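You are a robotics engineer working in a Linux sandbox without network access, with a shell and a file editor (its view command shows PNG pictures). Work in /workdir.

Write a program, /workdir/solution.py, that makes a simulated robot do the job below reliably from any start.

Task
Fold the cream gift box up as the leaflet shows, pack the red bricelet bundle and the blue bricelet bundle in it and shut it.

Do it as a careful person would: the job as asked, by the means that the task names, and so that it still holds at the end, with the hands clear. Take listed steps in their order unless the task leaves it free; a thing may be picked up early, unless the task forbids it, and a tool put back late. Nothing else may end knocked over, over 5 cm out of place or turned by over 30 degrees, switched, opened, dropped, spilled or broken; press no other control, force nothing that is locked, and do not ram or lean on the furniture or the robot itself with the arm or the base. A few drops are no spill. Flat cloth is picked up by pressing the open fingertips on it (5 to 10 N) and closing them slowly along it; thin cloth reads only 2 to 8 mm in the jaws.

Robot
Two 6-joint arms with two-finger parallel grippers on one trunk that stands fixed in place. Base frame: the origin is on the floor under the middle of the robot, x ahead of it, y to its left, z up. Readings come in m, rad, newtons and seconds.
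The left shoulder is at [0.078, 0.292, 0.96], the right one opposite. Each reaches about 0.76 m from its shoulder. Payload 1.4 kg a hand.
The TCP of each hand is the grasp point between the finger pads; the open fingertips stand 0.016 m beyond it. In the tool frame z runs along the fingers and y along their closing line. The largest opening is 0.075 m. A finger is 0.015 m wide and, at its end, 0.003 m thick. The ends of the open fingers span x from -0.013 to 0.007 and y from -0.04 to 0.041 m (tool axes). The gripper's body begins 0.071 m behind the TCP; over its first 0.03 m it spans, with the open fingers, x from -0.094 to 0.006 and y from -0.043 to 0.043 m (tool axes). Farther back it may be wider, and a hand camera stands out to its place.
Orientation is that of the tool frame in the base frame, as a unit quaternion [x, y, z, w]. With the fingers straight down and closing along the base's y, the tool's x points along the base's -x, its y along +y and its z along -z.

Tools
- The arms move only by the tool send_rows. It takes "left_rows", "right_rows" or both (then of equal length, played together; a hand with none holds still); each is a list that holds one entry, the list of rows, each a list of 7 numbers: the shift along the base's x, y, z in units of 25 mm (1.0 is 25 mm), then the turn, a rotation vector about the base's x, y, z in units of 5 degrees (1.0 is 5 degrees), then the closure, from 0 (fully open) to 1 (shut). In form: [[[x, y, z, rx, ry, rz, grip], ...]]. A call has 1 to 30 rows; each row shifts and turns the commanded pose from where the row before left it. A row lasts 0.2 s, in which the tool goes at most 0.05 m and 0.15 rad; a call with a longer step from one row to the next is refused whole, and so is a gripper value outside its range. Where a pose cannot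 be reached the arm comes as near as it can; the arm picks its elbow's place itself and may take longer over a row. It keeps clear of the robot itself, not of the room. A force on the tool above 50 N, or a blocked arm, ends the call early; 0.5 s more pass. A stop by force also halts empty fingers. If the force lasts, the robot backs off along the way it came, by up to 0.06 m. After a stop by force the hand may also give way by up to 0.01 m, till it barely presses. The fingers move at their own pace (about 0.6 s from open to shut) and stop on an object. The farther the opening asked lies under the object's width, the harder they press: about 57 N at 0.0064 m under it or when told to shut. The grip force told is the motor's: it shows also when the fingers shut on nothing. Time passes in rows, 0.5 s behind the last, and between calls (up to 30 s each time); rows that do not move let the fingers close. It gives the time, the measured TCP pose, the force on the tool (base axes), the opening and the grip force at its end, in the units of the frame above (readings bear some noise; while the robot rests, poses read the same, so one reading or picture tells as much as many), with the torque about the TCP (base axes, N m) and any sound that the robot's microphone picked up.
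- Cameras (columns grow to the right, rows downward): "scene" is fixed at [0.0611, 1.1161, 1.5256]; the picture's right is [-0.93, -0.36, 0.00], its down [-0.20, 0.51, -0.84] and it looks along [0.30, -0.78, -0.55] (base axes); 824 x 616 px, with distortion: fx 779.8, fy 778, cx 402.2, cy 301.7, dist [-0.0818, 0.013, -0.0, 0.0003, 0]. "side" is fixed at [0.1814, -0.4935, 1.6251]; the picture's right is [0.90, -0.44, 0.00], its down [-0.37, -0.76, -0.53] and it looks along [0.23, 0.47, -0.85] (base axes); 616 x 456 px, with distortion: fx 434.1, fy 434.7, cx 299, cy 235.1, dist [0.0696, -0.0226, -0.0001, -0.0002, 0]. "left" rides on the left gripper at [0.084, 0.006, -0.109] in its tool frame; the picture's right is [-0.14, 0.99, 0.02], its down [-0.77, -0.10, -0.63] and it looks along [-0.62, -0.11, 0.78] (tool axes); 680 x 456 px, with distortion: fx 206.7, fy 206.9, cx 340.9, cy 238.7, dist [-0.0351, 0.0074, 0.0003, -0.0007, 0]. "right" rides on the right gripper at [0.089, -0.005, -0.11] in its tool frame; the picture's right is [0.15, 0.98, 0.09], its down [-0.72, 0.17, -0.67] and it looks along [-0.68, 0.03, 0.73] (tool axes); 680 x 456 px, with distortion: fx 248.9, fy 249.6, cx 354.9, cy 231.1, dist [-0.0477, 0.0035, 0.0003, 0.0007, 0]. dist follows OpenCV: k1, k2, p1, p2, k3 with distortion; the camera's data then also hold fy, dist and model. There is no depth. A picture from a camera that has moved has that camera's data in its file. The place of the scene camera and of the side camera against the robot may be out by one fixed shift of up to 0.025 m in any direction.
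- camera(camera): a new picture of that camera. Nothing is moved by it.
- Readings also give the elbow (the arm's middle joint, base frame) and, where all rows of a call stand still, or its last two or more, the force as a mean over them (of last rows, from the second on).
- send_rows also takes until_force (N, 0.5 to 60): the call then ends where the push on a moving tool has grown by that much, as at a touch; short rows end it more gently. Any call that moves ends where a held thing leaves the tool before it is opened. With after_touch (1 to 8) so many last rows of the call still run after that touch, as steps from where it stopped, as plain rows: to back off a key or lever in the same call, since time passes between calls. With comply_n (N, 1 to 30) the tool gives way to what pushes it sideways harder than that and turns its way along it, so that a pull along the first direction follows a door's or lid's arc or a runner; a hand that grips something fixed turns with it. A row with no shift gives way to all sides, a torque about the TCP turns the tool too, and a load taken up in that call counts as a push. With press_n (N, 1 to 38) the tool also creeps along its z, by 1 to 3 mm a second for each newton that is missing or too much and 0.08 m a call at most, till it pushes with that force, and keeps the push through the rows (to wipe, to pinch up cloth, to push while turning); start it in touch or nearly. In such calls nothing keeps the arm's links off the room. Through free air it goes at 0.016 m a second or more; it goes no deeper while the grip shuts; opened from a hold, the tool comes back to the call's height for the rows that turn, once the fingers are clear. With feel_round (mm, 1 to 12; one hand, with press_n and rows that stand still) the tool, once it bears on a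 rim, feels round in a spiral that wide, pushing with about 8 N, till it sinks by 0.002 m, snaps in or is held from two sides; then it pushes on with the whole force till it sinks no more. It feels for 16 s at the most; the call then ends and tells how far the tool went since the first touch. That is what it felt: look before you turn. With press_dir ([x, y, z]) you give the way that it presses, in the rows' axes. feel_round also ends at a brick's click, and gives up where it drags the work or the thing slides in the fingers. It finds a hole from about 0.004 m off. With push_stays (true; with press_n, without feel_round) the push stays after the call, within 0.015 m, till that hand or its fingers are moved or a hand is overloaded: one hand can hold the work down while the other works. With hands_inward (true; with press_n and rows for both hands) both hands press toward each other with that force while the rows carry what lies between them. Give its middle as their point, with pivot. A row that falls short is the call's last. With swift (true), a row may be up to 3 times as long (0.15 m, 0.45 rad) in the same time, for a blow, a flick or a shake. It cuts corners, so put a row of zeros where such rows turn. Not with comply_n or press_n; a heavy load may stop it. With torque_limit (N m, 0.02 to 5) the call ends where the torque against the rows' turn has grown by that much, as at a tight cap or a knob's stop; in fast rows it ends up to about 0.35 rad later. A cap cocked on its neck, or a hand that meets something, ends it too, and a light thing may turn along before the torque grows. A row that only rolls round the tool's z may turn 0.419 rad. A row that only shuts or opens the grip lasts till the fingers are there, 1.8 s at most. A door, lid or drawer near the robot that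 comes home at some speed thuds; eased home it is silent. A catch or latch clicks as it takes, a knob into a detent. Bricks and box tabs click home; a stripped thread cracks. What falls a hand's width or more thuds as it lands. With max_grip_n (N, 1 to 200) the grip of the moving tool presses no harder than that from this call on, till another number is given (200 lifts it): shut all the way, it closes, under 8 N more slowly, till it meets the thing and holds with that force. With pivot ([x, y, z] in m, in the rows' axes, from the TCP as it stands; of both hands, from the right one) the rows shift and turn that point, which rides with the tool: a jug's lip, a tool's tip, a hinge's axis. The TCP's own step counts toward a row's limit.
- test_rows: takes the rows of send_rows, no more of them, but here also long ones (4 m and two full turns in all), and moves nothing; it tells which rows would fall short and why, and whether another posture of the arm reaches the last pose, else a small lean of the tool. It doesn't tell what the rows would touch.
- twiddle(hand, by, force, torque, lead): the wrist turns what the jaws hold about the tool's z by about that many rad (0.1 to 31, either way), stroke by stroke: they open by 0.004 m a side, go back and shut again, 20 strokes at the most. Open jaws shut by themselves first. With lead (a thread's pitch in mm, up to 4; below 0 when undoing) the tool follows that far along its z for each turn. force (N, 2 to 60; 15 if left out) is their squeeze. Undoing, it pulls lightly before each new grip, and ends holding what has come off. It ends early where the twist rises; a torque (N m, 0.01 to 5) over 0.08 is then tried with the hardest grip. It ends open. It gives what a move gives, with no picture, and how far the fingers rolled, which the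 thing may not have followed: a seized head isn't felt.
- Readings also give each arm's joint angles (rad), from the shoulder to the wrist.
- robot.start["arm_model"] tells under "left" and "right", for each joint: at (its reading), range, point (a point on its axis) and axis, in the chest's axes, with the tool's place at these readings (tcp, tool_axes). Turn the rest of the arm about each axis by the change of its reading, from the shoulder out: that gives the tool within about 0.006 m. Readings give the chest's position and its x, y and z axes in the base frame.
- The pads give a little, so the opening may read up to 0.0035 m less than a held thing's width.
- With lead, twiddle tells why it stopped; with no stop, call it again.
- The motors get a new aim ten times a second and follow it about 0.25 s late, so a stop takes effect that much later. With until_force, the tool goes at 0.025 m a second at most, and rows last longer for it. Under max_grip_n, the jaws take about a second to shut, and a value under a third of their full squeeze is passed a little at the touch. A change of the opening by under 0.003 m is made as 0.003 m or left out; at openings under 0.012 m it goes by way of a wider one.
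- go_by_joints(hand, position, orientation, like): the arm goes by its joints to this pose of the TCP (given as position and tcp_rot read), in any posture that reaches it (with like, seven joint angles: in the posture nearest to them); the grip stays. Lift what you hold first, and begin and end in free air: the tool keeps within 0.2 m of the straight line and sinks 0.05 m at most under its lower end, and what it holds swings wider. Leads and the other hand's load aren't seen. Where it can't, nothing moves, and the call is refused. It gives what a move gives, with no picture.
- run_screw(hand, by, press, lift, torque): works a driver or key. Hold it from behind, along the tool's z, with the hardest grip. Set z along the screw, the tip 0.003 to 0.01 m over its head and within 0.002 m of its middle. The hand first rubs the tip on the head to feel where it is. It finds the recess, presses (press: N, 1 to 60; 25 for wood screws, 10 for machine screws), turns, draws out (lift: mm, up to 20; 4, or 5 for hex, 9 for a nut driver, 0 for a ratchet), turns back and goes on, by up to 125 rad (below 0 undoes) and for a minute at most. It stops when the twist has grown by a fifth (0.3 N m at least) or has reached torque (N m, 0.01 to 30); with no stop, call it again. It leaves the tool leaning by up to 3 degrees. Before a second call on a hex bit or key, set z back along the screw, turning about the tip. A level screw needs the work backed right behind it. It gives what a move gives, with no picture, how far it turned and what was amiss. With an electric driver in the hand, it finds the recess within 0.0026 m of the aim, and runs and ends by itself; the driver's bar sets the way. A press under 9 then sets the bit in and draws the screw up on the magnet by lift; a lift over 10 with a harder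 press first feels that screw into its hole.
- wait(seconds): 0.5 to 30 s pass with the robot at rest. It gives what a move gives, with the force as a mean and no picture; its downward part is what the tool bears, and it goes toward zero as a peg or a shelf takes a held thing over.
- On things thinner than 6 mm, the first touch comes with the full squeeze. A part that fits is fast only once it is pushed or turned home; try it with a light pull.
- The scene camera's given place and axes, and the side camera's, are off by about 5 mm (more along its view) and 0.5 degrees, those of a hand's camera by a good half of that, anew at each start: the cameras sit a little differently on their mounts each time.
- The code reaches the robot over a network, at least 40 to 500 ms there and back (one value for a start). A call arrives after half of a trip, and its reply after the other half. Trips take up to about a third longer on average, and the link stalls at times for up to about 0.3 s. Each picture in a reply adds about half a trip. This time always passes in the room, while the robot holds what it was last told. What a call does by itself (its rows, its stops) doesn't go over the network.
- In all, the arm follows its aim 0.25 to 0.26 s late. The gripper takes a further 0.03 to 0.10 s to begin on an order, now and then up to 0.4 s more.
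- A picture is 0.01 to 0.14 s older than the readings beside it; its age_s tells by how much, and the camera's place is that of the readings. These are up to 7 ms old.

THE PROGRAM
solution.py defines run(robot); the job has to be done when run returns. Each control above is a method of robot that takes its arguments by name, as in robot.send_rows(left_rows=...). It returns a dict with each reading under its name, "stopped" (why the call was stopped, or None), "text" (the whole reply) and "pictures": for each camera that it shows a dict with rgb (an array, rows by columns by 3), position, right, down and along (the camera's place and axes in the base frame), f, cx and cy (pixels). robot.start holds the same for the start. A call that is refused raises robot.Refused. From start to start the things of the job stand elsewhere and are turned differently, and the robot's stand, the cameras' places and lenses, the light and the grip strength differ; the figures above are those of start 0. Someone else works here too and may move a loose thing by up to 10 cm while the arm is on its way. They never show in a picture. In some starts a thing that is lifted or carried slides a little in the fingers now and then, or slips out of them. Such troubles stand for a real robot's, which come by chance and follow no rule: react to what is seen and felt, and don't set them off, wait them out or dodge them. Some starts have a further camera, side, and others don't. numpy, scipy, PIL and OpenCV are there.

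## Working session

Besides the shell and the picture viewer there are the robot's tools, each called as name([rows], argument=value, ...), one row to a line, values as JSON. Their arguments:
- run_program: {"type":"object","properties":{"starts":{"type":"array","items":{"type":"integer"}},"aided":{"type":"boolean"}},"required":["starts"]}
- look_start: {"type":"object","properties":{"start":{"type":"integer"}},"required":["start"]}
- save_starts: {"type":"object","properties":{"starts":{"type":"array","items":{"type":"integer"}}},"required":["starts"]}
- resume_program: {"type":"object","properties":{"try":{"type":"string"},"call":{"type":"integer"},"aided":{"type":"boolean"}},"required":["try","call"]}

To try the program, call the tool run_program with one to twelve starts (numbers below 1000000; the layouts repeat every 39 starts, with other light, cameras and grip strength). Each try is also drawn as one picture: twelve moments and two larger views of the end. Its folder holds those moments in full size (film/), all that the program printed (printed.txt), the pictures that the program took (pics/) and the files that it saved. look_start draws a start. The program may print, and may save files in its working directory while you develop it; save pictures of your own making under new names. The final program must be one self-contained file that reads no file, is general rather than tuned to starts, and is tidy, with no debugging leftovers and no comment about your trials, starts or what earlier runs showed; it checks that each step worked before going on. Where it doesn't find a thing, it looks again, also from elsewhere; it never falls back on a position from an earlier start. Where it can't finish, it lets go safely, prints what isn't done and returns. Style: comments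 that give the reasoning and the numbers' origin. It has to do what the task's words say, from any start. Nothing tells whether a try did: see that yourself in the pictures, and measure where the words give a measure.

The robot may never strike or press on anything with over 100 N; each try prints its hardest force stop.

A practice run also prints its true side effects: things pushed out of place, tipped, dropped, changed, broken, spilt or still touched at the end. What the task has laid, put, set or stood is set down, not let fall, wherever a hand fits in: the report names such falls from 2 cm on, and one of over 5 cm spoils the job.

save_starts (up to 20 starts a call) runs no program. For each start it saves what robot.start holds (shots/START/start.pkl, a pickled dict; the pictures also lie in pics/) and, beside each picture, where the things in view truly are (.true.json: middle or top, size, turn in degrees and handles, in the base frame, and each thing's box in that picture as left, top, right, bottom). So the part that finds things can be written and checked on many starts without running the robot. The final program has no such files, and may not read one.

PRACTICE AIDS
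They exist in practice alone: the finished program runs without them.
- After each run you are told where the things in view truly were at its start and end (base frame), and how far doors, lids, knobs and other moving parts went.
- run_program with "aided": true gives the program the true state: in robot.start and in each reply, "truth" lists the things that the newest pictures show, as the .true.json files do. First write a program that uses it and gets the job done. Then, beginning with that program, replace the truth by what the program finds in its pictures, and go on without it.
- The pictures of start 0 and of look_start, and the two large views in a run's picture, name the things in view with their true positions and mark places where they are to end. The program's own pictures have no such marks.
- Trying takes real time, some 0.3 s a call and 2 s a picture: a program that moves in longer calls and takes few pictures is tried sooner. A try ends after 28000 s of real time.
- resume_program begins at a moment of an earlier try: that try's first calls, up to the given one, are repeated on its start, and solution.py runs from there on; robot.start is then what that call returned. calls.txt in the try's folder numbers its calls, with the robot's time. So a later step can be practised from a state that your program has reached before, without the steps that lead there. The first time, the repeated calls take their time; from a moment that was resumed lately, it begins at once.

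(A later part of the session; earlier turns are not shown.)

```bash
cd /workdir && cat src/d_see.py src/e_table.py
```

```text
# --------------------------------------------------------------------------------------
# Pictures
# --------------------------------------------------------------------------------------

CELL = 0.004
# The part of the room that the arms reach, as a map with rows along x and columns along y.
MAP = np.stack(np.meshgrid(np.arange(0.04, 0.9, CELL), np.arange(-0.8, 0.8, CELL), [0.0],
                           indexing="ij"), axis=-1)[:, :, 0]


def map_cells(points):
    """Rows and columns of the map for these points."""
    cells = np.rint((points[..., :2] - MAP[0, 0, :2]) / CELL).astype(int)
    return tuple(np.moveaxis(np.clip(cells, 0, np.array(MAP.shape[:2]) - 1), -1, 0))


def sample(image, pixels):
    """The image's values at these pixel positions; 0 outside it."""
    grid = pixels.reshape(len(pixels), -1, 2).astype(np.float32)
    values = cv2.remap(image, grid, None, cv2.INTER_LINEAR)
    return values.reshape(pixels.shape[:-1] + image.shape[2:])


class View:
    """A picture, freed of distortion, with the place of its camera."""

    def __init__(self, rig, name):
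        self.name = name
        reply = rig.robot.camera(camera=name)
        rig.reply = {**rig.reply, **reply}
        picture = reply["pictures"][name]
        self.focus = np.array([picture["f"], picture.get("fy", picture["f"])])
        self.middle = np.array([picture["cx"], picture["cy"]])
        lens = np.vstack([np.c_[np.diag(self.focus), self.middle], UP])
        distortion = np.array(picture.get("dist", np.zeros(5)), float)
        rgb = np.ascontiguousarray(picture["rgb"], np.uint8)
        self.rgb = cv2.undistort(rgb, lens, distortion)
        # On a log scale a step between two things is the same in any light.
        self.log = np.log(self.rgb + np.float32(12))
        self.origin = np.array(picture["position"], float)
        self.axes = Rotation.from_matrix(
            np.column_stack([picture[key] for key in ("right", "down", "along")])).as_matrix()
        self.hand = next((hand for hand in rig.hands if hand.name == name), None)
        if self.hand:
            tcp, axes = self.reading = self.hand.reading()
            self.on_tool = (self.origin - tcp) @ axes, axes.T @ self.axes
            self.place()
        elif name in rig.fixed_cameras:
            self.origin, self.axes = rig.fixed_cameras[name]
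        self.clear = self.clear_of(np.vstack([hand.balls() for hand in rig.hands]))
        self.clear *= cv2.undistort(np.ones_like(self.clear), lens, distortion)

    def place(self):
        """Put a hand's camera where it truly was, by what is known of the arm's errors."""
        tcp, axes = self.hand.corrected(*self.reading)
        self.origin = tcp + axes @ (self.on_tool[0] + self.hand.mount[:3])
        self.axes = axes @ from_rotvec(self.hand.mount[3:]) @ self.on_tool[1]

    def clear_of(self, balls):
        """1 for each pixel that looks past all the balls and the shoulder plate, else 0."""
        rows, columns = self.rgb.shape[:2]
        pixels = np.stack(np.meshgrid(np.arange(1.5, columns, 4), np.arange(1.5, rows, 4)), -1)
        offsets, radii = balls[:, :3] - self.origin, balls[:, 3]
        outside = norm(offsets) > radii + 0.025  # not the camera's own housing
        grazing = np.sqrt(norm(offsets[outside])**2 - radii[outside]**2)
        rays = self.rays(pixels)
        clear = np.all(rays @ offsets[outside].T < grazing, axis=-1)
        enter, leave = np.sort((SHOULDER_PLATE[:, None, None] - self.origin) / (rays + 1e-12), axis=0)
        clear &= np.maximum(enter.max(axis=-1), 0) > leave.min(axis=-1)
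        return cv2.resize(clear.astype(np.float32), (columns, rows))

    def rays(self, pixels):
        slopes = (pixels - self.middle) / self.focus
        return unit(slopes @ self.axes[:, :2].T + self.axes[:, 2])

    def project(self, points):
        local = (points - self.origin) @ self.axes
        return local[..., :2] / np.maximum(local[..., 2:], 1e-3) * self.focus + self.middle

    def shows(self, pixels):
        return sample(self.clear, pixels) > 0.99

    def from_above(self, height):
        """The picture laid on the map at this height, and the cells that it shows."""
        pixels = self.project(MAP + UP * height)
        return sample(self.log, pixels), self.shows(pixels)

    def crossings(self, points, directions):
        """Pixels of points on edges, and the unit steps in the picture across these edges."""
        pixels = self.project(points)
        along = unit(self.project(points + directions * 0.001) - pixels)
        return pixels, along[..., ::-1] * [-1, 1]

    def edge_field(self, blur):
        """For each pixel, how clear an edge runs there (0 to 1), at twice the angle of its step.

        Doubling the angle makes light-to-dark and dark-to-light alike: the shade on a wall
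        may be either.
        """
        along_x, along_y = (cv2.Sobel(self.log, cv2.CV_32F, *order, scale=1 / 8)
                            for order in ((1, 0), (0, 1)))
        xx, yy, xy = (cv2.GaussianBlur(dot(a, b), (0, 0), 0.7)
                      for a, b in ((along_x, along_x), (along_y, along_y), (along_x, along_y)))
        # Grain and wood figure make steps of some 2 % a pixel, edges of 10 % and more.
        field = np.dstack([xx - yy, 2 * xy]) / (xx + yy + 0.08**2)[..., None]
        return cv2.GaussianBlur(field, (0, 0), blur)

    def edge_evidence(self, field, points, directions):
        """How well the picture bears out an edge at each point, and whether it shows the point."""
        pixels, across = self.crossings(points, directions)
        x, y = across[..., 0], across[..., 1]
        shown = self.shows(pixels)
        return dot(sample(field, pixels), np.stack([x * x - y * y, 2 * x * y], -1)) * shown, shown


def slopes_of(image, shown, blur):
    """Steps per cell along x and y in a map, of the shown cells only."""
    inner = cv2.erode(shown.astype(np.uint8), np.ones((3, 3)))
    return [cv2.GaussianBlur((slope.T * inner.T).T, (0, 0), blur)
            for slope in np.gradient(image, axis=(0, 1))]


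def blank_scores(view, pattern, height, yaws):
    """For each yaw and map cell: how much of the outline has a step from light to dark on it."""
    image, shown = view.from_above(height)
    along_x, along_y = slopes_of(image[..., 1], shown, 2.0)
    # Every clear step counts alike, whatever its strength. By Gauss's theorem the sum of the
    # steps round the outline is the sum of their divergence inside it.
    strength = np.hypot(along_x, along_y) + 0.04
    sinks = -np.gradient(along_x / strength, axis=0) - np.gradient(along_y / strength, axis=1)
    reach = int(norm(pattern.outline).max() / CELL) + 2
    girth = norm(pattern.outline - np.roll(pattern.outline, 1, axis=0)).sum() / CELL
    scores = []
    for yaw in yaws:
        shape = np.zeros((2 * reach + 1,) * 2, np.float32)
        corners = (pattern.outline @ yawed(yaw).T)[:, 1::-1] / CELL + reach
        cv2.fillPoly(shape, [np.rint(corners).astype(np.int32)], 1 / girth)
        scores.append(cv2.filter2D(sinks, -1, shape, borderType=cv2.BORDER_CONSTANT))
    return np.array(scores)


def search_blank(views, pattern, height, yaws, slack=0.0, around=None):
    """Place and yaw at which the flat blank best fits these views.

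    The views may disagree by `slack`; with `around`, only 6 cm round that place is searched.
    """
    total = 0
    blot = np.ones((2 * int(slack / CELL) + 1,) * 2, np.uint8)
    for view in views:
        scores = blank_scores(view, pattern, height, yaws)
        total = total + 0.1 * scores + 0.9 * np.array([cv2.dilate(score, blot) for score in scores])
    if around is not None:
        total = total * (norm(MAP - level(around)) < 0.06)
    index, *cell = np.unravel_index(total.argmax(), total.shape)
    return MAP[tuple(cell)] + UP * height, yaws[index]


def nearest_steps(view, points, directions, reach):
    """Along the outline: the strongest step from light to dark within `reach` pixels."""
    pixels, across = view.crossings(points, directions)
    offsets = np.arange(-reach - 2, reach + 2.1, 0.5)
    lines = pixels[:, None] + offsets[:, None] * across[:, None]
    green = sample(view.rgb[..., 1].astype(np.float32), lines)
    shown = view.shows(lines)
    drops = (green[:, :-4] - green[:, 4:]) * (shown[:, :-4] & shown[:, 4:])
    offsets = offsets[2:-2]
    best = 1 + (drops * np.exp(-0.5 * (offsets / reach)**2))[:, 1:-1].argmax(axis=1)
    before, peak, after = (drops[np.arange(len(best)), best + shift] for shift in (-1, 0, 1))
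    vertex = np.clip((before - after) / np.minimum(before - 2 * peak + after, -1e-6), -2, 2)
    found = (peak > 0.08 * green[np.arange(len(best)), best]) & (before > 0) & (after > 0)
    return found, pixels + (offsets[best] + vertex / 4)[:, None] * across, across


class Sighting:
    """How the flat blank lies before one camera, from its outline in that one picture."""

    SPREAD = [0.03] * 3 + [0.06] * 3  # m and rad: how far off an arm's readings may be

    def __init__(self, view, centre, yaw):
        self.view, self.origin, self.axes = view, view.origin, view.axes
        self.centre, self.turn = centre, yawed(yaw)
        self.nudge = np.zeros(6)

    def posed(self, points, nudge):
        return points @ (from_rotvec(nudge[3:]) @ self.turn).T + self.centre + nudge[:3]

    def misses(self, points, nudge):
        pixels = self.view.project(self.posed(points[self.found], nudge))
        return dot(pixels - self.steps[self.found], self.across[self.found])

    def settle(self, points, directions, reaches):
        for reach in reaches:
            posed = self.posed(points, self.nudge)
            self.found, self.steps, self.across = nearest_steps(
                self.view, posed, self.posed(points + directions, self.nudge) - posed, reach)
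            self.nudge, self.covariance = fit(lambda nudge: self.misses(points, nudge), np.zeros(6),
                                              self.SPREAD, reach / 5, start=self.nudge)
        hits = np.sum(np.abs(self.misses(points, self.nudge)) < 1.5)
        shown = self.view.shows(self.view.project(self.posed(points, self.nudge))).sum()
        self.quality = hits / max(shown, 0.5 * len(points))

    def own_size(self, stations, size):
        """Depth and height that suit this picture best; the width sets the scale."""
        def misses(values):
            return self.misses(stations @ Pattern(size[0], *values[6:]).outline, values[:6])
        start = np.r_[self.nudge, size[1:]]
        return np.r_[size[0], fit(misses, start, self.SPREAD + [0.01, 0.005], 1.0)[0][6:]]

    def camera(self, centre, yaw):
        """Place and axes that the camera must have if the blank truly lies so."""
        place, turn = self.in_camera()
        axes = yawed(yaw) @ turn.T
        return centre - axes @ place, axes

    def in_camera(self):
        return ((self.centre + self.nudge[:3] - self.origin) @ self.axes,
                self.axes.T @ from_rotvec(self.nudge[3:]) @ self.turn)


def sight_blank(views, pattern, centre, yaw, resize=True):
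    """Sightings of the blank in the views that show it well, and the proportions they agree on."""
    sightings = [Sighting(view, *search_blank([view], pattern, centre[2], yaw + span(-8, 8, 4),
                                              around=centre)) for view in views]
    stations, directions = edge_stations(pattern.outline)
    for reaches in ((20, 14, 8), (12, 8, 5), (8, 5, 3), (3,)):
        for sighting in sightings:
            sighting.settle(stations @ pattern.outline, directions @ pattern.outline, reaches)
        if resize and len(reaches) > 1:
            best = sorted(sightings, key=lambda s: s.quality)[len(sightings) // 2:]
            pattern = Pattern(*np.median([s.own_size(stations, pattern.size) for s in best], axis=0))
    return [sighting for sighting in sightings if sighting.quality > 0.65], pattern


def find_blank(views):
    """Rough place, yaw and pattern of the flat blank, or None if fewer than three views agree."""
    # An ordinary table's height and a box for 0.12 m biscuits only start the fits off.
    height, size = 0.74, np.array([0.165, 0.175, 0.05])
    rough = search_blank(views, Pattern(*size), height, np.arange(0, 360, 5), slack=0.016)[1]
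    best, found = 0, None
    # The blank looks much the same from either end, so both ways round are fitted closely.
    for wider, deeper, turn in product((0.95, 1.05), (0.95, 1.05), (0, 180)):
        pattern = Pattern(*size * [wider, deeper, 1])
        centre, yaw = search_blank(views, pattern, height, rough + turn + span(-5, 5, 5), slack=0.016)
        sightings, pattern = sight_blank(views, pattern, centre, yaw)
        quality = sum(sighting.quality for sighting in sightings)
        if len(sightings) >= 3 and quality > best:
            best, found = quality, (pattern, centre, yaw)
    return found


def calibrate(hands, sightings, centre, yaw):
    """Fit the arms' errors so that all sightings put the blank at one place on a level table.

    Gives that place, the yaw, the blank's true scale and how far the sightings still scatter.
    """
    # The task's figures: arms off by degrees and millimetres, cameras by 3 mm and 0.3 degrees.
    spread = [0.04] * 6 + [0.015] * 3 + [0.01] * 3 + [0.003] * 3 + [0.005] * 3
    spread = np.r_[0.05, 0.05, 0.05, 10, 0.1, spread, spread]
    # What this model of an arm cannot explain: 1.5 mm and 0.3 degrees.
    floor = np.diag([0.0015] * 3 + [0.005] * 3)**2
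    weights = [np.linalg.cholesky(np.linalg.inv(s.covariance + floor)).T for s in sightings]

    def disagreements(values):
        for hand, own in zip(hands, values[5:].reshape(2, -1)):
            hand.flaws, hand.mount = own[:12], own[12:]
        rows = []
        for sighting in sightings:
            view = sighting.view
            view.place()
            place, turn = sighting.in_camera()
            rows.append(np.r_[view.origin + view.axes @ place * values[4] - values[:3],
                              to_rotvec(view.axes @ turn @ yawed(-values[3]))])
        return np.array(rows)

    values, _ = fit(lambda values: np.einsum("nij,nj->ni", weights, disagreements(values)).ravel(),
                    np.r_[centre, yaw, 1, np.zeros(36)], spread, 1.0, rounds=12)
    return values[:3], values[3], values[4], np.median(norm(disagreements(values)[:, :3]))


class Tracker:
    """Fits the model of the partly folded box to the edges in a few pictures."""

    def __init__(self, box, views):
        self.box, self.views = box, views
        self.sharp = [view.edge_field(1.2) for view in views]
        self.soft = [view.edge_field(3.0) for view in views]

    def shift(self, reach, swing, step):
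        """Move the model to the best place within `reach` and the best yaw within `swing`."""
        box = self.box
        frames = box.frames(box.folds)
        points, directions = box.edges(frames)
        seen = [box.in_sight(frames, points, box.from_base(view.origin)) for view in self.views]
        fields, every = (self.soft, 3) if step > 0.003 else (self.sharp, 1)
        # Turning about the middle of the edges, which lie up to 0.2 m from it.
        middle = level(points[0].mean(axis=0))
        places = box.to_base(middle) + np.array(list(product(*[span(-reach, reach, step)] * 2, [0])))
        yaws = box.yaw + span(-swing, swing, np.degrees(step / 0.2))
        scores = np.array([sum(
            view.edge_evidence(field, places[:, None] + (points[own][::every] - middle) @ axes.T,
                               directions[own][::every] @ axes.T)[0].sum(axis=1)
            for view, field, own in zip(self.views, fields, seen)) for axes in box.axes_at(yaws)])
        yaw, place = np.unravel_index(scores.argmax(), scores.shape)
        box.yaw = yaws[yaw]
        box.centre = places[place] - box.axes @ middle

    def evidence(self, folds):
        """Summed evidence, and number of edge points in sight, for each set of folds."""
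        box = self.box
        frames = box.frames({**box.folds, **folds})
        points, directions = box.edges(frames)
        total = count = 0
        for view, field in zip(self.views, self.sharp):
            evidence, shown = view.edge_evidence(field, box.to_base(points), directions @ box.axes.T)
            seen = shown & box.in_sight(frames, points, box.from_base(view.origin))
            total, count = total + (evidence * seen).sum(axis=1), count + seen.sum(axis=1)
        return total, count

    def bend(self, choices):
        """Set these creases to the best combination of the angles offered for them."""
        grids = np.meshgrid(*choices.values())
        folds = {name: grid.ravel() for name, grid in zip(choices, grids)}
        total, count = self.evidence(folds)
        # An edge that ought to show but does not counts against; a hidden one says nothing.
        best = np.argmax(total - 0.12 * count)
        self.box.folds.update({name: angles[best] for name, angles in folds.items()})

    def quality(self):
        total, count = self.evidence({})
        return total[0] / max(count[0], 200)


# --------------------------------------------------------------------------------------
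# The table and the bundles
# --------------------------------------------------------------------------------------

BUNDLE_LENGTH, BUNDLE_WIDTH, BUNDLE_HEIGHT = 0.116, 0.049, 0.025
GRIP_HEIGHT = 0.004  # of the fingertips over the bundle's underside
GRIP_FORCE = 5.0     # soft food is dented from about 7 N


class Bundle(NamedTuple):
    centre: np.ndarray  # under its middle, on what it lies on
    along: np.ndarray

    def spine(self):
        """Points on its middle line; no part of it is more than 0.035 m from them."""
        return self.centre[..., None, :] + self.along[..., None, :] * np.c_[[-0.035, 0, 0.035]]


def clearance_map(blocked):
    """For each map cell, the distance to the nearest blocked one."""
    return cv2.distanceTransform((~blocked).astype(np.uint8), cv2.DIST_L2, 5) * CELL


def covered(polygons):
    """The map cells under these polygons."""
    cells = np.zeros(MAP.shape[:2], np.uint8)
    for polygon in polygons:
        cv2.fillPoly(cells, [np.column_stack(map_cells(polygon)[::-1]).astype(np.int32)], 1)
    return cells > 0


def median_of(layers, shown):
    """Cell by cell, the median of the layers that show the cell; 0 where none does."""
    layers, shown = np.array(layers), np.array(shown)[..., None]
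    ranked = np.sort(np.where(shown, layers, np.inf), axis=0)
    count = shown.sum(axis=0, keepdims=True)
    middle = sum(np.take_along_axis(ranked, rank, axis=0) for rank in ((count - 1) // 2, count // 2))
    return np.where(count > 0, middle / 2, 0)[0].astype(np.float32)


class Table:
    """Maps of how far each place is inside the table's edges, and from what stands on it."""

    def __init__(self, views, box, bundles):
        self.height = box.centre[2]
        images, shown = zip(*(view.from_above(self.height) for view in views))
        # Only what lies at the table's height falls on the same cells in all pictures, so the
        # lines of the floor drop out of the median.
        slopes = median_of([np.dstack(slopes_of(image, own, 1.5)) for image, own in zip(images, shown)],
                           shown)
        loose = clearance_map(covered([box.to_base(box.pattern.outline)])) < 0.022
        for place in bundles:
            loose |= norm(MAP - level(place)) < 0.11
        slopes[loose] = 0
        borne = np.array([box.centre, *bundles])
        front, self.inside = self.edge(slopes, borne, span(145, 215, 1))
        slopes[self.inside < 0.025] = 0
        for end in (-90, 90):
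            near = slopes * (self.inside < 0.35)[..., None]
            self.inside = np.minimum(self.inside, self.edge(near, borne, front + end + span(-1, 1, 1))[1])
        # Any other clear edge is the foot of something; keep off it and all that is behind it.
        # Wood figure makes steps of up to 4 % a cell, the leaflet's foot of 15 % and more.
        feet = (norm(slopes) > 0.09) & (self.inside > 0.04) & (np.sum(shown, axis=0) >= 3)
        feet = cv2.morphologyEx(feet.astype(np.uint8), cv2.MORPH_OPEN, np.ones((2, 2)))
        self.free = clearance_map(np.cumsum(feet, axis=0) > 0)

    @staticmethod
    def edge(slopes, borne, headings):
        """The clearest straight edge that faces one of these headings, beyond the places borne.

        Gives its heading and each cell's distance inside it.
        """
        # It takes a 5 % step along 0.1 m to count; else the table runs on out of the map.
        best = 0.1 / CELL * 0.5, np.mean(headings), np.full(MAP.shape[:2], np.inf)
        for outward in headings:
            normal = yawed(outward) @ AHEAD
            steps = slopes[..., :3] * normal[0] + slopes[..., 3:] * normal[1]
            distance = MAP @ normal - np.max(borne @ normal)
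            cells = distance > 0.03
            rank = np.rint(distance[cells] / CELL).astype(int)
            strength = norm(steps[cells])**2
            votes = np.bincount(rank, strength / (strength + 0.04**2), minlength=1)
            if votes.max() > best[0]:
                best = votes.max(), outward, votes.argmax() * CELL - distance
        return best[1:]


def band_colour(log_rgb, colour):
    """How strongly a pixel has the colour of a bundle's band, on the log scale.

    Wood and wafers are reddish too, but have far more green than blue, which the band has not.
    """
    red, green, blue = np.moveaxis(log_rgb, -1, 0)
    return red - 1.6 * green + 0.6 * blue if colour == "red" else blue - red


def spot_bundle(views, colour, height, allowed):
    """The allowed place where the pictures show most of this band's colour."""
    total = count = 0
    for view in views:
        image, shown = view.from_above(height + BUNDLE_HEIGHT / 2)
        if np.any(shown & allowed):
            strength = band_colour(image, colour)
            strength = np.clip(strength - np.median(strength[shown & allowed]) - 0.3, 0, 1) * shown
            total, count = total + cv2.GaussianBlur(strength, (0, 0), 3), count + shown
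    strength = total / np.maximum(count, 3) * allowed
    return MAP.reshape(-1, 3)[strength.argmax()] + UP * height


def see_bundle(view, colour, near):
    """The bundle with this band within 0.12 m of a place, from a close picture; or None."""
    ticks = np.arange(-0.17, 0.17, 0.001)
    grid = near + np.stack(np.meshgrid(ticks, ticks, [0.8 * BUNDLE_HEIGHT], indexing="ij"), -1)[:, :, 0]
    pixels = view.project(grid)
    image, shown = sample(view.log, pixels), view.shows(pixels)
    strength = cv2.GaussianBlur(band_colour(image, colour), (0, 0), 1.5)
    within = shown & (norm(level(grid - near)) < 0.14)
    if not within.any():
        return None
    usual, peak = np.percentile(strength[within], [90, 99.9])
    if peak - usual < 0.2:
        return None
    # The white label parts the band: join patches less than 40 mm apart, and take the largest.
    band = within & (strength > usual + 0.55 * (peak - usual))
    labels = cv2.connectedComponents(cv2.dilate(band.astype(np.uint8), np.ones((41, 41))))[1]
    band &= labels == np.bincount(labels[band]).argmax()
    points = grid[band]
    # The grooves between the wafers give the direction.
    along_x, along_y = slopes_of(image[..., :2], shown, 1.0)
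    close = norm(grid - points.mean(axis=0)) < 0.05
    twice = np.sum(((along_x + 1j * along_y)**2)[close & (norm(grid - points.mean(axis=0)) > 0.03)])
    across = yawed(np.degrees(np.angle(twice)) / 2) @ AHEAD
    along = np.cross(across, UP)
    low, high = np.percentile(points @ np.c_[along, across], [1, 99], axis=0)
    if not (0.015 < (high - low)[0] < 0.06 and abs((high - low)[1] - BUNDLE_WIDTH) < 0.015):
        return None
    return Bundle(np.c_[along, across] @ (low + high) / 2 + UP * near[2], along)
```

```bash
cd /workdir && cat src/f_bench.py src/g_fold.py
```

```text
# --------------------------------------------------------------------------------------
# Looking, and moving things about on the table
# --------------------------------------------------------------------------------------

# Poses for pictures, for the left hand and mirrored for the right one: fingertip (x, y, z),
# heading of the camera's side, lean (x, y). The first set, at the height where the hands
# begin, takes in the whole table. The second, with z over the table, spreads over the places
# and leans of the work, so that each joint's error shows.
SURVEY_POSES = [((0.33, 0.48, 0.95), 255, (0, 0)), ((0.42, 0.42, 0.95), 180, (-22, 0)),
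                ((0.38, 0.14, 0.95), 180, (-20, 5)), ((0.30, 0.12, 0.95), 90, (0, 5)),
                ((0.30, 0.36, 0.95), 135, (0, 0))]
GAUGE_POSES = [((0.45, 0.28, 0.12), 100, (0, 10)), ((0.44, 0.16, 0.10), 180, (-5, 35)),
               ((0.42, 0.02, 0.10), 90, (-5, 25)), ((0.29, -0.02, 0.12), 90, (0, 15)),
               ((0.35, -0.08, 0.10), 180, (-10, 35)), ((0.38, 0.04, 0.16), 170, (-28, 0)),
               ((0.40, 0.13, 0.14), 235, (-8, -5)), ((0.33, 0.08, 0.14), 55, (0, 0)),
               ((0.32, 0.20, 0.11), 170, (-12, 0))]
COLOURS = ("red", "blue")
TRAY, LID = 0, 1  # the hand at the tray's end of the blank, and the one at the lid's end
HIGH = 0.085      # a fingertip this far over the table passes over all walls


class Bench:
    """The robot at its table, with what it knows of the box and the bundles."""

    def __init__(self, robot):
        self.rig = Rig(robot)
        self.box = self.table = None
        self.hands = []      # the tray's and the lid's hand, in the frame of the box
        self.bundles = {}    # those that still lie on the table

    def stand_back(self):
        self.rig.move({hand: [To(AHEAD * 0.3 + hand.outward * 0.42 + UP * 0.95, stance(-AHEAD), WIDE,
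                                 over=0.95, finger=NONE)] for hand in self.rig.hands}, speed=0.2)

    def tour(self, poses, height=0.0):
        """A picture of each hand's camera from each of these poses."""
        views = []
        for hand in self.rig.hands:
            mirror = AHEAD + hand.outward + UP
            for tip, camera, lean in poses:
                axes = stance(yawed(camera) @ AHEAD * mirror, np.r_[lean, 0] * mirror)
                hand.move(To(tip * mirror + UP * height, axes, over=0), To(rows=1), speed=0.2)
                views.append(View(self.rig, hand.name))
            self.stand_back()
        return views

    def survey(self):
        """Find the blank; from its outline, its size, the table's height and the arms' errors."""
        rig = self.rig
        self.stand_back()
        fixed = [View(rig, name) for name in ("scene", "side") if name in rig.robot.start["pictures"]]
        views = self.tour(SURVEY_POSES)
        found = find_blank(fixed + views)
        if not found:
            raise Setback("the blank is not to be seen")
        pattern, centre, yaw = found
        views += self.tour(GAUGE_POSES, centre[2])
        for _ in range(2):
            sightings, pattern = sight_blank(views, pattern, centre, yaw)
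            if any(sum(s.view.hand is hand for s in sightings) < 7 for hand in rig.hands):
                raise Setback("too few pictures show the blank at one place")
            centre, yaw, scale, scatter = calibrate(rig.hands, sightings, centre, yaw)
            pattern = Pattern(*pattern.size * scale)
        if scatter > 0.005:
            raise Setback("the pictures disagree on the blank's place")
        for sighting in sight_blank(fixed, pattern, centre, yaw, resize=False)[0]:
            rig.fixed_cameras[sighting.view.name] = sighting.camera(centre, yaw)
        for view in views:
            view.place()
        self.box = Box(pattern, centre, yaw)
        self.hands = [BoxHand(hand, self.box) for hand in rig.hands[::-self.box.way]]
        places = [spot_bundle(views, colour, centre[2], self.in_reach()) for colour in COLOURS]
        self.table = Table(views, self.box, places)
        self.bundles = {colour: self.look_at_bundle(colour, place) for colour, place in zip(COLOURS, places)}

    def in_reach(self):
        return np.any([norm(level(MAP - hand.arm.shoulder)) < 0.72 for hand in self.rig.hands], axis=0)

    def nearer_hand(self, place):
        return min(self.rig.hands, key=lambda hand: norm(place - hand.arm.shoulder))

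    def box_views(self, height=0.13):
        """Pictures of the box from two sides, which between them fix every panel's angle."""
        box = self.box
        ways = {}
        for own, y, camera in zip(self.hands, (-0.09, 0.2), (0.4, 4)):
            hand = own.hand
            tip = box.to_base(LEFT * y) + UP * height
            # Each hand keeps to where it has room, however the box lies.
            sideways = np.clip(tip @ hand.outward, box.to_base(LEFT * 0.055) @ hand.outward + 0.13, 0.45)
            tip = AHEAD * np.clip(tip[0], 0.33, 0.47) + hand.outward * sideways + UP * tip[2]
            axes = stance(hand.outward * camera - AHEAD, hand.outward * 8 - AHEAD * 5)
            ways[hand] = [To(tip, axes, WIDE, over=tip[2], finger=NONE), To(rows=1)]
        self.rig.move(ways, speed=0.2)
        return [View(self.rig, name) for name in ("left", "right", *self.rig.fixed_cameras)]

    def look(self, *creases):
        """Find the box again, and with it the angles of these creases (name: angles to try)."""
        box = self.box
        for height, reach, swing in ((0.13, 0.03, 8), (0.19, 0.14, 40)):
            tracker = Tracker(box, self.box_views(height))
            tracker.shift(reach, swing, 0.005)
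            for step in (0.002, 0.0007):
                tracker.shift(3 * step, np.degrees(3 * step / 0.2), step)
                for choices in creases:
                    tracker.bend(choices)
            if tracker.quality() > 0.2:
                return tracker.views
        raise Setback("the box is not where, or not as, it should be")

    def look_at_bundle(self, colour, place):
        """The bundle as a hand sees it from above; if it is gone, it is sought on the whole table."""
        for attempt in range(3):
            if attempt:
                self.stand_back()
                place = spot_bundle(self.tour(SURVEY_POSES), colour, self.table.height,
                                    self.in_reach() & (self.table.inside > 0))
            hand = self.nearer_hand(place)
            home = level(hand.arm.shoulder - place)
            # The fingertips stay beyond the bundle, out of the camera's way to it.
            lean = unit(home) * np.interp(norm(home), [0.35, 0.62], [0, 38])
            axes = stance(yawed(25 * attempt * (-1)**attempt) @ home, lean)
            hand.move(To(place - axes @ [0.02, 0, 0.17], axes, WIDE, over=place[2] + 0.13, finger=NONE),
                      To(rows=1), speed=0.2)
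            bundle = see_bundle(View(self.rig, hand.name), colour, place)
            if bundle:
                return bundle
        raise Setback(f"the {colour} bundle is not to be seen")


# --------------------------------------------------------------------------------------
# The folds. All places and directions here are in the frame of the box.
# --------------------------------------------------------------------------------------

X, Y = AHEAD, LEFT
END = {TRAY: -Y, LID: Y}  # each hand leans toward its own end, away from the other hand


def at(x, y, z=0.0):
    return np.array([x, y, z])


def holding(role, lean=38):
    return stance(END[role] * 0.1 - X, END[role] * lean - X * 8)


def astride(lean):
    """The jaws open along y, and the wrist leans along y by this angle."""
    return tipped(Y * lean) @ stance(-X, -X * 6)


def scooping(out, side, lean):
    """The flat pad of the outer finger faces a panel's edge, undercutting it by 8 degrees."""
    return tipped(out * 8) @ stance(side, side * lean)


class Crease(NamedTuple):
    """A crease seen along its line; angles count from the flat panel upward."""
    hinge: np.ndarray
    out: np.ndarray

    def ray(self, angle):
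        return self.out * cos(angle) + UP * sin(angle)

    def at(self, radius, angle):
        return self.hinge + radius * self.ray(angle)

    def radius(self, point):
        return np.hypot((point - self.hinge) @ UP, (point - self.hinge) @ self.out)

    def angle(self, point):
        return np.degrees(np.arctan2((point - self.hinge) @ UP, (point - self.hinge) @ self.out))


class Folds:
    """The hands' moves for each fold.

    A fresh crease gives at about 0.25 N m, which is 5 N at a wall's edge, and is soft after
    that. Let go, it springs back to 0.6 of the angle at which it was held for two seconds: a
    wall that is to stand upright has to be bent to 155 degrees or more.
    """

    def __init__(self, bench):
        self.rig, self.box, self.hands = bench.rig, bench.box, bench.hands
        self.width, self.depth, self.height = self.box.pattern.size
        self.lid_start = self.depth / 2 + self.height
        self.lid_length = self.depth - 0.01
        self.lid_end = self.lid_start + self.lid_length
        self.flap = self.height - 0.009
        self.wing = self.height - 0.0085
        self.front = Crease(at(-0.008, -self.depth / 2, CARD / 2), -Y)
        self.rim = at(-0.008, (RIM - self.depth) / 2, self.height)

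    def hold(self, hand, place, force, axes):
        hand.move(To(place + UP * 0.015, axes, 0.0, over=HIGH, finger=NONE), speed=0.15)
        hand.move(To(place - UP * 0.002), To(push=-UP * force), speed=0.03)

    def withdraw(self):
        """Take the push off gently where the tips have got to, and go straight up."""
        self.rig.move({hand: [To(hand.tip, push=NONE, rows=7),
                              To(level(hand.tip) + UP * max(HIGH, hand.tip[2]))] for hand in self.hands})

    def scoop(self, worker, holder, crease, height, axes):
        """Lift a flat panel's edge by friction: push on the edge toward the crease, and rise."""
        out, held = crease.out, -UP * 26
        for _ in range(3):
            start = self.touch_down(worker, crease, height, axes)
            self.rig.move({worker: [To(start, push=-UP * 4, rows=2),
                                    To(start - out * 0.016, push=-out * 7 - UP * 4, rows=8),
                                    To(push=-out * 13 - UP * 3, rows=4)],
                           holder: [To(push=held, rows=8), To(push=held + out * 6, rows=4)]})
            felt = Crease(worker.tip - out * height, out)
            worker.move(*(To(felt.at(height, angle), rows=1,
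                             push=felt.ray(angle + 90) * np.interp(angle, [0, 15], [0, 4])
                             - felt.ray(angle) * np.interp(angle, [25, 50], [13, 11]))
                          for angle in span(2, 53, 3)))
            # With nothing to bear on, the push flings the soft arm far off the arc.
            NOTE("scoop", felt.radius(worker.tip) / height, felt.angle(worker.tip), (felt.hinge - crease.hinge) * 1000)
            if abs(felt.radius(worker.tip) / height - 1) < 0.15 and felt.angle(worker.tip) < 80:
                self.rig.move({worker: [To(worker.tip, push=NONE), To(worker.tip + felt.ray(35) * 0.007),
                                        To(felt.at(height + 0.012, 30)), To(felt.at(height + 0.01, 3))],
                               holder: [To(push=held, rows=7)]})
                return felt
            self.rig.move({worker: [To(worker.tip, push=NONE)], holder: [To(push=held / 2)]})
        raise Setback("the panel's edge keeps slipping off the finger")

    @staticmethod
    def touch_down(worker, crease, height, axes):
        place = crease.at(height + 0.016, 0)
        worker.move(To(place + UP * 0.012, axes, 0.04, over=HIGH, finger=crease.out), speed=0.15)
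        worker.move(To(place - UP * 0.003, push=-UP * 7, rows=6), To(rows=1))
        return level(place) + UP * worker.tip[2]

    @staticmethod
    def crank(worker, crease, radius, goal, stride):
        """Push a panel round to an angle, always square to where the finger has got to."""
        force, angle = 3.0, crease.angle(worker.tip)
        for _ in range(20):
            if angle >= goal:
                return
            worker.move(To(crease.at(radius, angle + stride), push=crease.ray(angle + 100) * force, rows=3))
            before, angle = angle, crease.angle(worker.tip)
            if angle - before < 0.4 * stride:
                force = min(force + 1.5, 14)

    def fold_over(self, role, crease, height, axes, raised, goal, press=0):
        """Bend a panel till the finger is at `goal`, then press it on down with `press`."""
        worker, holder = self.hands[role], self.hands[1 - role]
        if raised:
            crease = Crease(level(crease.hinge) + UP * self.touch_down(worker, crease, height, axes)[2],
                            crease.out)
        else:
            crease = self.scoop(worker, holder, crease, height, axes)
        # The edge now stands off the table and meets the pad higher up; it rolls on the pad
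        # till the fingertip lies against the panel.
        radius, lower = 0.7 * height, 0.3 * height * crease.ray(82)
        worker.move(To(crease.at(height, 20) - lower, push=UP - crease.out * 5, rows=5),
                    *(To(crease.at(height, angle) - lower, rows=1,
                         push=crease.ray(angle + 90) * 4 - crease.ray(angle) * 5 * cos(angle))
                      for angle in span(22, 82, 5)))
        self.crank(worker, crease, radius, goal, 15 if press else 8)
        if press:
            worker.move(To(crease.at(radius, 164), push=crease.ray(254) * press))
        worker.move(To(rows=12))
        NOTE("pressed", crease.angle(worker.tip), crease.radius(worker.tip) / height)
        self.rig.move({worker: [To(worker.tip, push=NONE)]
                       + [To(crease.at(radius, angle)) for angle in span(goal - 10, 70, 25)]
                       + [To(crease.at(height + 0.015, 75))],
                       holder: [To(push=-UP * 14, rows=5)]}, speed=0.05)
        self.withdraw()

    def wall_grips(self, side):
        crease = Crease(at(side * self.width / 2, -0.012), side * X)
        return crease, scooping(side * X, -Y, 24), at(-side * (self.width / 2 - 0.035), 0.02)

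    def wall(self, side):
        crease, axes, held = self.wall_grips(side)
        self.hold(self.hands[LID], held, 14, holding(LID))
        # From 135 degrees on the ears lie on the blank and have to be bent back: hence 21 N.
        self.fold_over(TRAY, crease, self.height, axes, self.box.folds["wall", side] > 16, 135, 21)

    def wing_grips(self, side):
        crease = Crease(at(side * (self.width / 2 - 0.0044), self.lid_end - 0.06), side * X)
        return crease, scooping(side * X, Y, 24), at(-side * (self.width / 2 - 0.04), self.lid_end - 0.085)

    def lid_wing(self, side):
        crease, axes, held = self.wing_grips(side)
        self.hold(self.hands[TRAY], held, 14, holding(TRAY))
        self.fold_over(LID, crease, self.wing, axes, self.box.folds["wing", side] > 16, 135, 9)

    def flap_grips(self):
        return Crease(at(0, self.lid_end), Y), scooping(Y, -X, 8), at(0, self.lid_start + 0.06)

    def lid_flap(self):
        """The flap is left springy, at some 65 degrees: its friction is what keeps the lid shut."""
        crease, axes, held = self.flap_grips()
        self.hold(self.hands[TRAY], held, 14, astride(-28))
        self.fold_over(LID, crease, self.flap, axes, self.box.folds["flap"] > 13, 95)

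    def ear_pose(self, side, end, angle):
        """Tip and axes that pinch an ear from above when it is turned in by this angle."""
        along = end * Y * cos(angle) - side * X * sin(angle)
        corner = at(side * self.width / 2, end * (self.depth / 2 - CARD), self.height - 0.0195)
        return corner + along * 0.04, stance(side * along)

    def ear_holder(self):
        return at(0, self.lid_start + 0.08), holding(LID, 26)

    def ear(self, side, end):
        worker, holder = self.hands
        place, axes = self.ear_holder()
        self.hold(holder, place, 10, axes)
        now = self.box.folds["back ear" if end > 0 else "front ear", side]
        first = max(now, 10)
        around, axes = self.ear_pose(side, end, (now + first) / 2 - 2)[0], self.ear_pose(side, end, first)[1]
        worker.move(To(around + UP * 0.04, axes, 0.07 if now < 10 else 0.04, over=HIGH, finger=NONE), speed=0.15)
        worker.move(To(around), To(*self.ear_pose(side, end, first), 0.0, rows=5), speed=0.06)
        NOTE("pinch", worker.hand.opening * 1000)
        worker.move(*(To(*self.ear_pose(side, end, angle), twist=0.07 * side * end, rows=1)
                      for angle in span(first, 165, 7)), To(rows=10))
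        NOTE("twist")
        worker.move(*(To(*self.ear_pose(side, end, angle), twist=0.0, rows=1) for angle in span(165, 98, 7)),
                    To(jaws=0.02, rows=3))
        self.withdraw()

    def front_grips(self):
        """Where the lid's hand lifts the near wall, and where it then holds the floor."""
        return ((at(-self.width / 2, 0.01, self.height - 0.02), stance(Y, Y * 15)),
                (at(0, self.depth / 2 - 0.056), stance(Y, Y * 35)))

    def bend_front(self):
        """Raise front and inner wall as one, and bend the inner wall over the ears.

        This long panel would buckle if it were scooped, so the box is tilted to get under it.
        """
        worker, holder = self.hands
        front, length = self.front, 2 * self.height + 0.005
        (wall, pinching), floor = self.front_grips()
        self.rig.move({holder: [To(wall + UP * 0.04, pinching, 0.045, over=HIGH, finger=NONE)],
                       worker: [To(front.at(length + 0.025, 0) + UP * 0.008, astride(-45), 0.04,
                                   over=HIGH, finger=-Y)]}, speed=0.15)
        holder.move(To(wall), To(jaws=0.0, rows=4), To(wall + UP * 0.02, tipped(Y * 3) @ pinching, rows=4),
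                    speed=0.06)
        NOTE("tilt", holder.hand.opening * 1000)
        worker.move(To(front.at(length - 0.016, 0) + UP * 0.005), speed=0.05)
        holder.move(To(wall + UP * 0.008), To(jaws=0.03, rows=4), To(wall + UP * 0.055), speed=0.06)
        self.hold(holder, floor[0], 22, floor[1])
        worker.move(*(To(front.at(length - 0.02, angle), astride(np.interp(angle, [30, 88], [-45, -5])),
                         push=front.ray(angle + 90) * 3, rows=1) for angle in span(8, 88, 4)))
        NOTE("up")
        top = Crease(front.at(self.height, 90), -Y)
        worker.move(*(To(top.at(0.034, angle), push=top.ray(angle + 90) * 6 + Y * 2, rows=1)
                      for angle in span(95, 210, 4)), To(rows=8))
        NOTE("over")
        worker.move(To(worker.tip, push=NONE),
                    *(To(top.at(0.034, angle) - Y * 0.0002 * (200 - angle)) for angle in span(200, 100, 20)),
                    To(top.at(0.058, 20)))
        self.withdraw()

    def lock_front(self):
        """Take front and inner wall between the jaws, squeeze them together, press the tabs home."""
        worker, holder = self.hands
        front, radius = self.front, self.height - 0.012
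        floor = self.front_grips()[1]
        self.hold(holder, floor[0], 22, floor[1])
        worker.move(To(front.at(self.height + 0.01, 10), astride(-48), 0.07, over=0.11, finger=-Y), speed=0.15)
        # The outer finger raises the front wall while the inner one reaches over the inner wall.
        worker.move(*(To(front.at(radius, angle), push=front.ray(angle + 90) * min(3, angle / 25), rows=1)
                      for angle in span(12, 84, 6)))
        NOTE("up")
        worker.move(To(front.at(radius, 88), astride(-30), 0.048, Y * 3, rows=5), To(rows=2),
                    To(push=(Y - UP) * 3, rows=1), To(axes=astride(0), jaws=0.042, rows=7))
        NOTE("over")
        for depth, jaws in ((0.022, 0.036), (0.03, 0.026), (0.034, 0.014)):
            worker.move(To(front.at(self.height - depth, 90) - Y * CARD, jaws=jaws, push=Y * 2 - UP * 10, rows=4))
        NOTE("tuck", worker.hand.opening * 1000)
        # The tabs scrape over the floor; rocking the wall outward lifts them on to their slots.
        worker.move(To(self.rim - UP * 0.0325, jaws=0.0, push=-UP * 4, rows=2, finger=NONE), To(rows=4),
                    To(axes=astride(-5), push=NONE, rows=4), To(rows=2))
        NOTE("rock", worker.hand.opening * 1000)
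        worker.move(To(axes=astride(2), rows=4))
        NOTE("rock", worker.hand.opening * 1000)
        rim = self.rim + Y * (worker.tip - self.rim)[1] + UP * 0.004
        worker.move(To(jaws=0.03, rows=4), To(rim + UP * 0.02), To(axes=astride(0), jaws=0.003, rows=4),
                    To(rim + UP * 0.01, rows=3))
        for _ in range(2):
            worker.move(To(worker.aim + 0.8 * level(rim - worker.tip)), To(rows=1))
        for force in (10, 18, 26):
            if self.rig.clicks < 2:
                worker.move(To(level(worker.aim) + UP * rim[2], push=-UP * force, rows=6))
                NOTE("press", force)
        self.withdraw()

    def reach_under_lid(self, end):
        """Tilt the box by its front wall, and slide a finger in under the lid's end at y = `end`.

        The tray's hand goes on holding the front wall. Gives the back wall's crease.
        """
        holder, worker = self.hands
        grip, edge = self.rim - UP * 0.03, at(self.rim[0], end)
        self.rig.move({holder: [To(grip + UP * 0.05, astride(0), 0.045, over=0.1, finger=NONE)],
                       worker: [To(edge + at(0, 0.018, 0.008), astride(45), WIDE, over=HIGH, finger=Y)]},
                      speed=0.15)
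        tilted = self.front.hinge + tipped(-Y * 7) @ (grip - self.front.hinge)
        holder.move(To(grip), To(jaws=0.0, rows=4), To(tilted, astride(-7), rows=4), speed=0.06)
        NOTE("tilt", holder.hand.opening * 1000)
        slid = Y * (holder.tip - tilted)[1]
        worker.move(To(edge + slid + at(0, -0.018, 0.006), push=-Y), speed=0.05)
        holder.move(To(grip + slid, astride(0), push=-UP * 10, rows=6))
        NOTE("under")
        return Crease(at(self.rim[0], self.depth / 2 + (holder.tip - grip)[1]), Y)

    def bend_back(self):
        """Raise the back wall by pulling the lid up by its flap, and lay it down again.

        The pull keeps the lid straight, so that it is the crease at the floor that gives.
        """
        holder, worker = self.hands
        back = self.reach_under_lid(self.lid_end + self.flap)

        def flap(angle):
            return back.at(self.height + self.lid_length, angle) + back.ray(45) * (self.flap - 0.022)

        worker.move(To(flap(12), jaws=0.0, push=NONE, rows=6), To(rows=2))
        NOTE("pinch", worker.hand.opening * 1000)
        for first, last in ((14, 92), (90, 4)):
            angles, sense = span(first, last, 3), np.sign(last - first)
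            self.rig.move({
                worker: [To(flap(a), push=back.ray(a) * 4 + back.ray(a + 90) * sense, rows=1) for a in angles],
                holder: [To(push=-UP * 10 - Y * 3 * cos(a), rows=1) for a in angles]})
            NOTE("arc")
        worker.move(To(flap(1), push=-UP * 2, rows=2), To(rows=8), To(jaws=0.03, push=NONE, rows=4),
                    To(flap(1) + back.ray(45) * 0.05))
        holder.move(To(jaws=0.03, push=NONE, rows=5))
        self.withdraw()

    def shut(self):
        """Swing the lid up and over, bend its flap in behind the front wall, and press it down."""
        front_hand, back_hand = self.hands
        back = self.reach_under_lid(self.lid_end)
        rim = level(front_hand.tip) + UP * self.height
        front_hand.move(To(jaws=0.03, push=NONE, rows=7))
        self.hold(front_hand, rim, 10, astride(-35))
        hinge, radius = Crease(back.at(self.height, 90), Y), self.lid_length - 0.042
        back_hand.move(*(To(back.at(self.height + radius + np.interp(angle, [0, 50], [0.02, 0]), angle),
                            push=back.ray(angle + 90), rows=1) for angle in span(2, 89, 3)))
        NOTE("up")
        back_hand.move(*(To(hinge.at(radius, angle), astride(np.interp(angle, [90, 135], [45, 55])),
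                            push=hinge.ray(angle + 90) * 1.5, rows=1) for angle in span(93, 135, 3)),
                       To(jaws=0.0, rows=6),
                       *(To(hinge.at(radius, angle), push=hinge.ray(angle + 90) * 1.5, rows=1)
                         for angle in span(138, 144, 2)))
        NOTE("lid")

        def on_flap(angle, outside, depth=0.025):
            return hinge.at(self.lid_length + outside, angle) + hinge.ray(angle + 90) * depth

        # One finger goes before the flap and the other on the lid, which frees the other hand
        # to back the box up.
        front_hand.move(To(front_hand.tip, push=NONE, rows=5), To(front_hand.tip + at(0, -0.04, 0.02)),
                        To(on_flap(145, 0.08, -0.005), finger=-Y),
                        To(on_flap(145, 0.06, -0.005), astride(5), 0.06),
                        To(on_flap(145, 0.025, 0.01)), To(on_flap(148, 0.025)))
        NOTE("straddle")
        stop = back.at(self.height - 0.018, 90) + Y * 0.005
        back_hand.move(To(back_hand.aim + hinge.ray(45) * 0.03, push=NONE),
                       To(stop + at(0, 0.03, 0.05), astride(25)), To(stop + Y * 0.025), To(stop, push=-Y * 2))
        NOTE("backed")
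        for outside, force in ((0.008, 1), (-0.008, 2), (-0.008, 4), (-0.008, 6)):
            self.rig.move({front_hand: [To(on_flap(149, outside), push=-hinge.ray(149) * force, rows=4)],
                           back_hand: [To(push=-Y * max(2, 0.85 * force), rows=4)]})
            NOTE("bend", force)
            if (front_hand.tip - on_flap(149, 0) - (back_hand.tip - stop)) @ hinge.ray(149) < -0.004:
                break
        front_hand.move(*(To(on_flap(angle, -0.008), astride(154 - angle), rows=2,
                             push=hinge.ray(angle + 90) - hinge.ray(angle) * force)
                          for angle in span(151, 167, 2)))
        NOTE("in")
        self.rig.move({front_hand: [To(front_hand.tip, push=NONE, rows=3), To(on_flap(167, 0.02), rows=4),
                                    To(on_flap(167, 0.03, -0.02))],
                       back_hand: [To(back_hand.tip, push=-Y, rows=3)]})
        NOTE("off")
        top = at(0, 0.035 - self.depth / 2, self.height + CARD)
        front_hand.move(To(top + UP * 0.045, astride(-20), 0.0, over=0.12, finger=NONE))
        front_hand.move(To(top), To(rows=10), speed=0.03)
        NOTE("pressed")
        self.rig.move({front_hand: [To(top + UP * 0.05)], back_hand: [To(stop + Y * 0.03, push=NONE)]}, speed=0.03)
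        self.withdraw()
```

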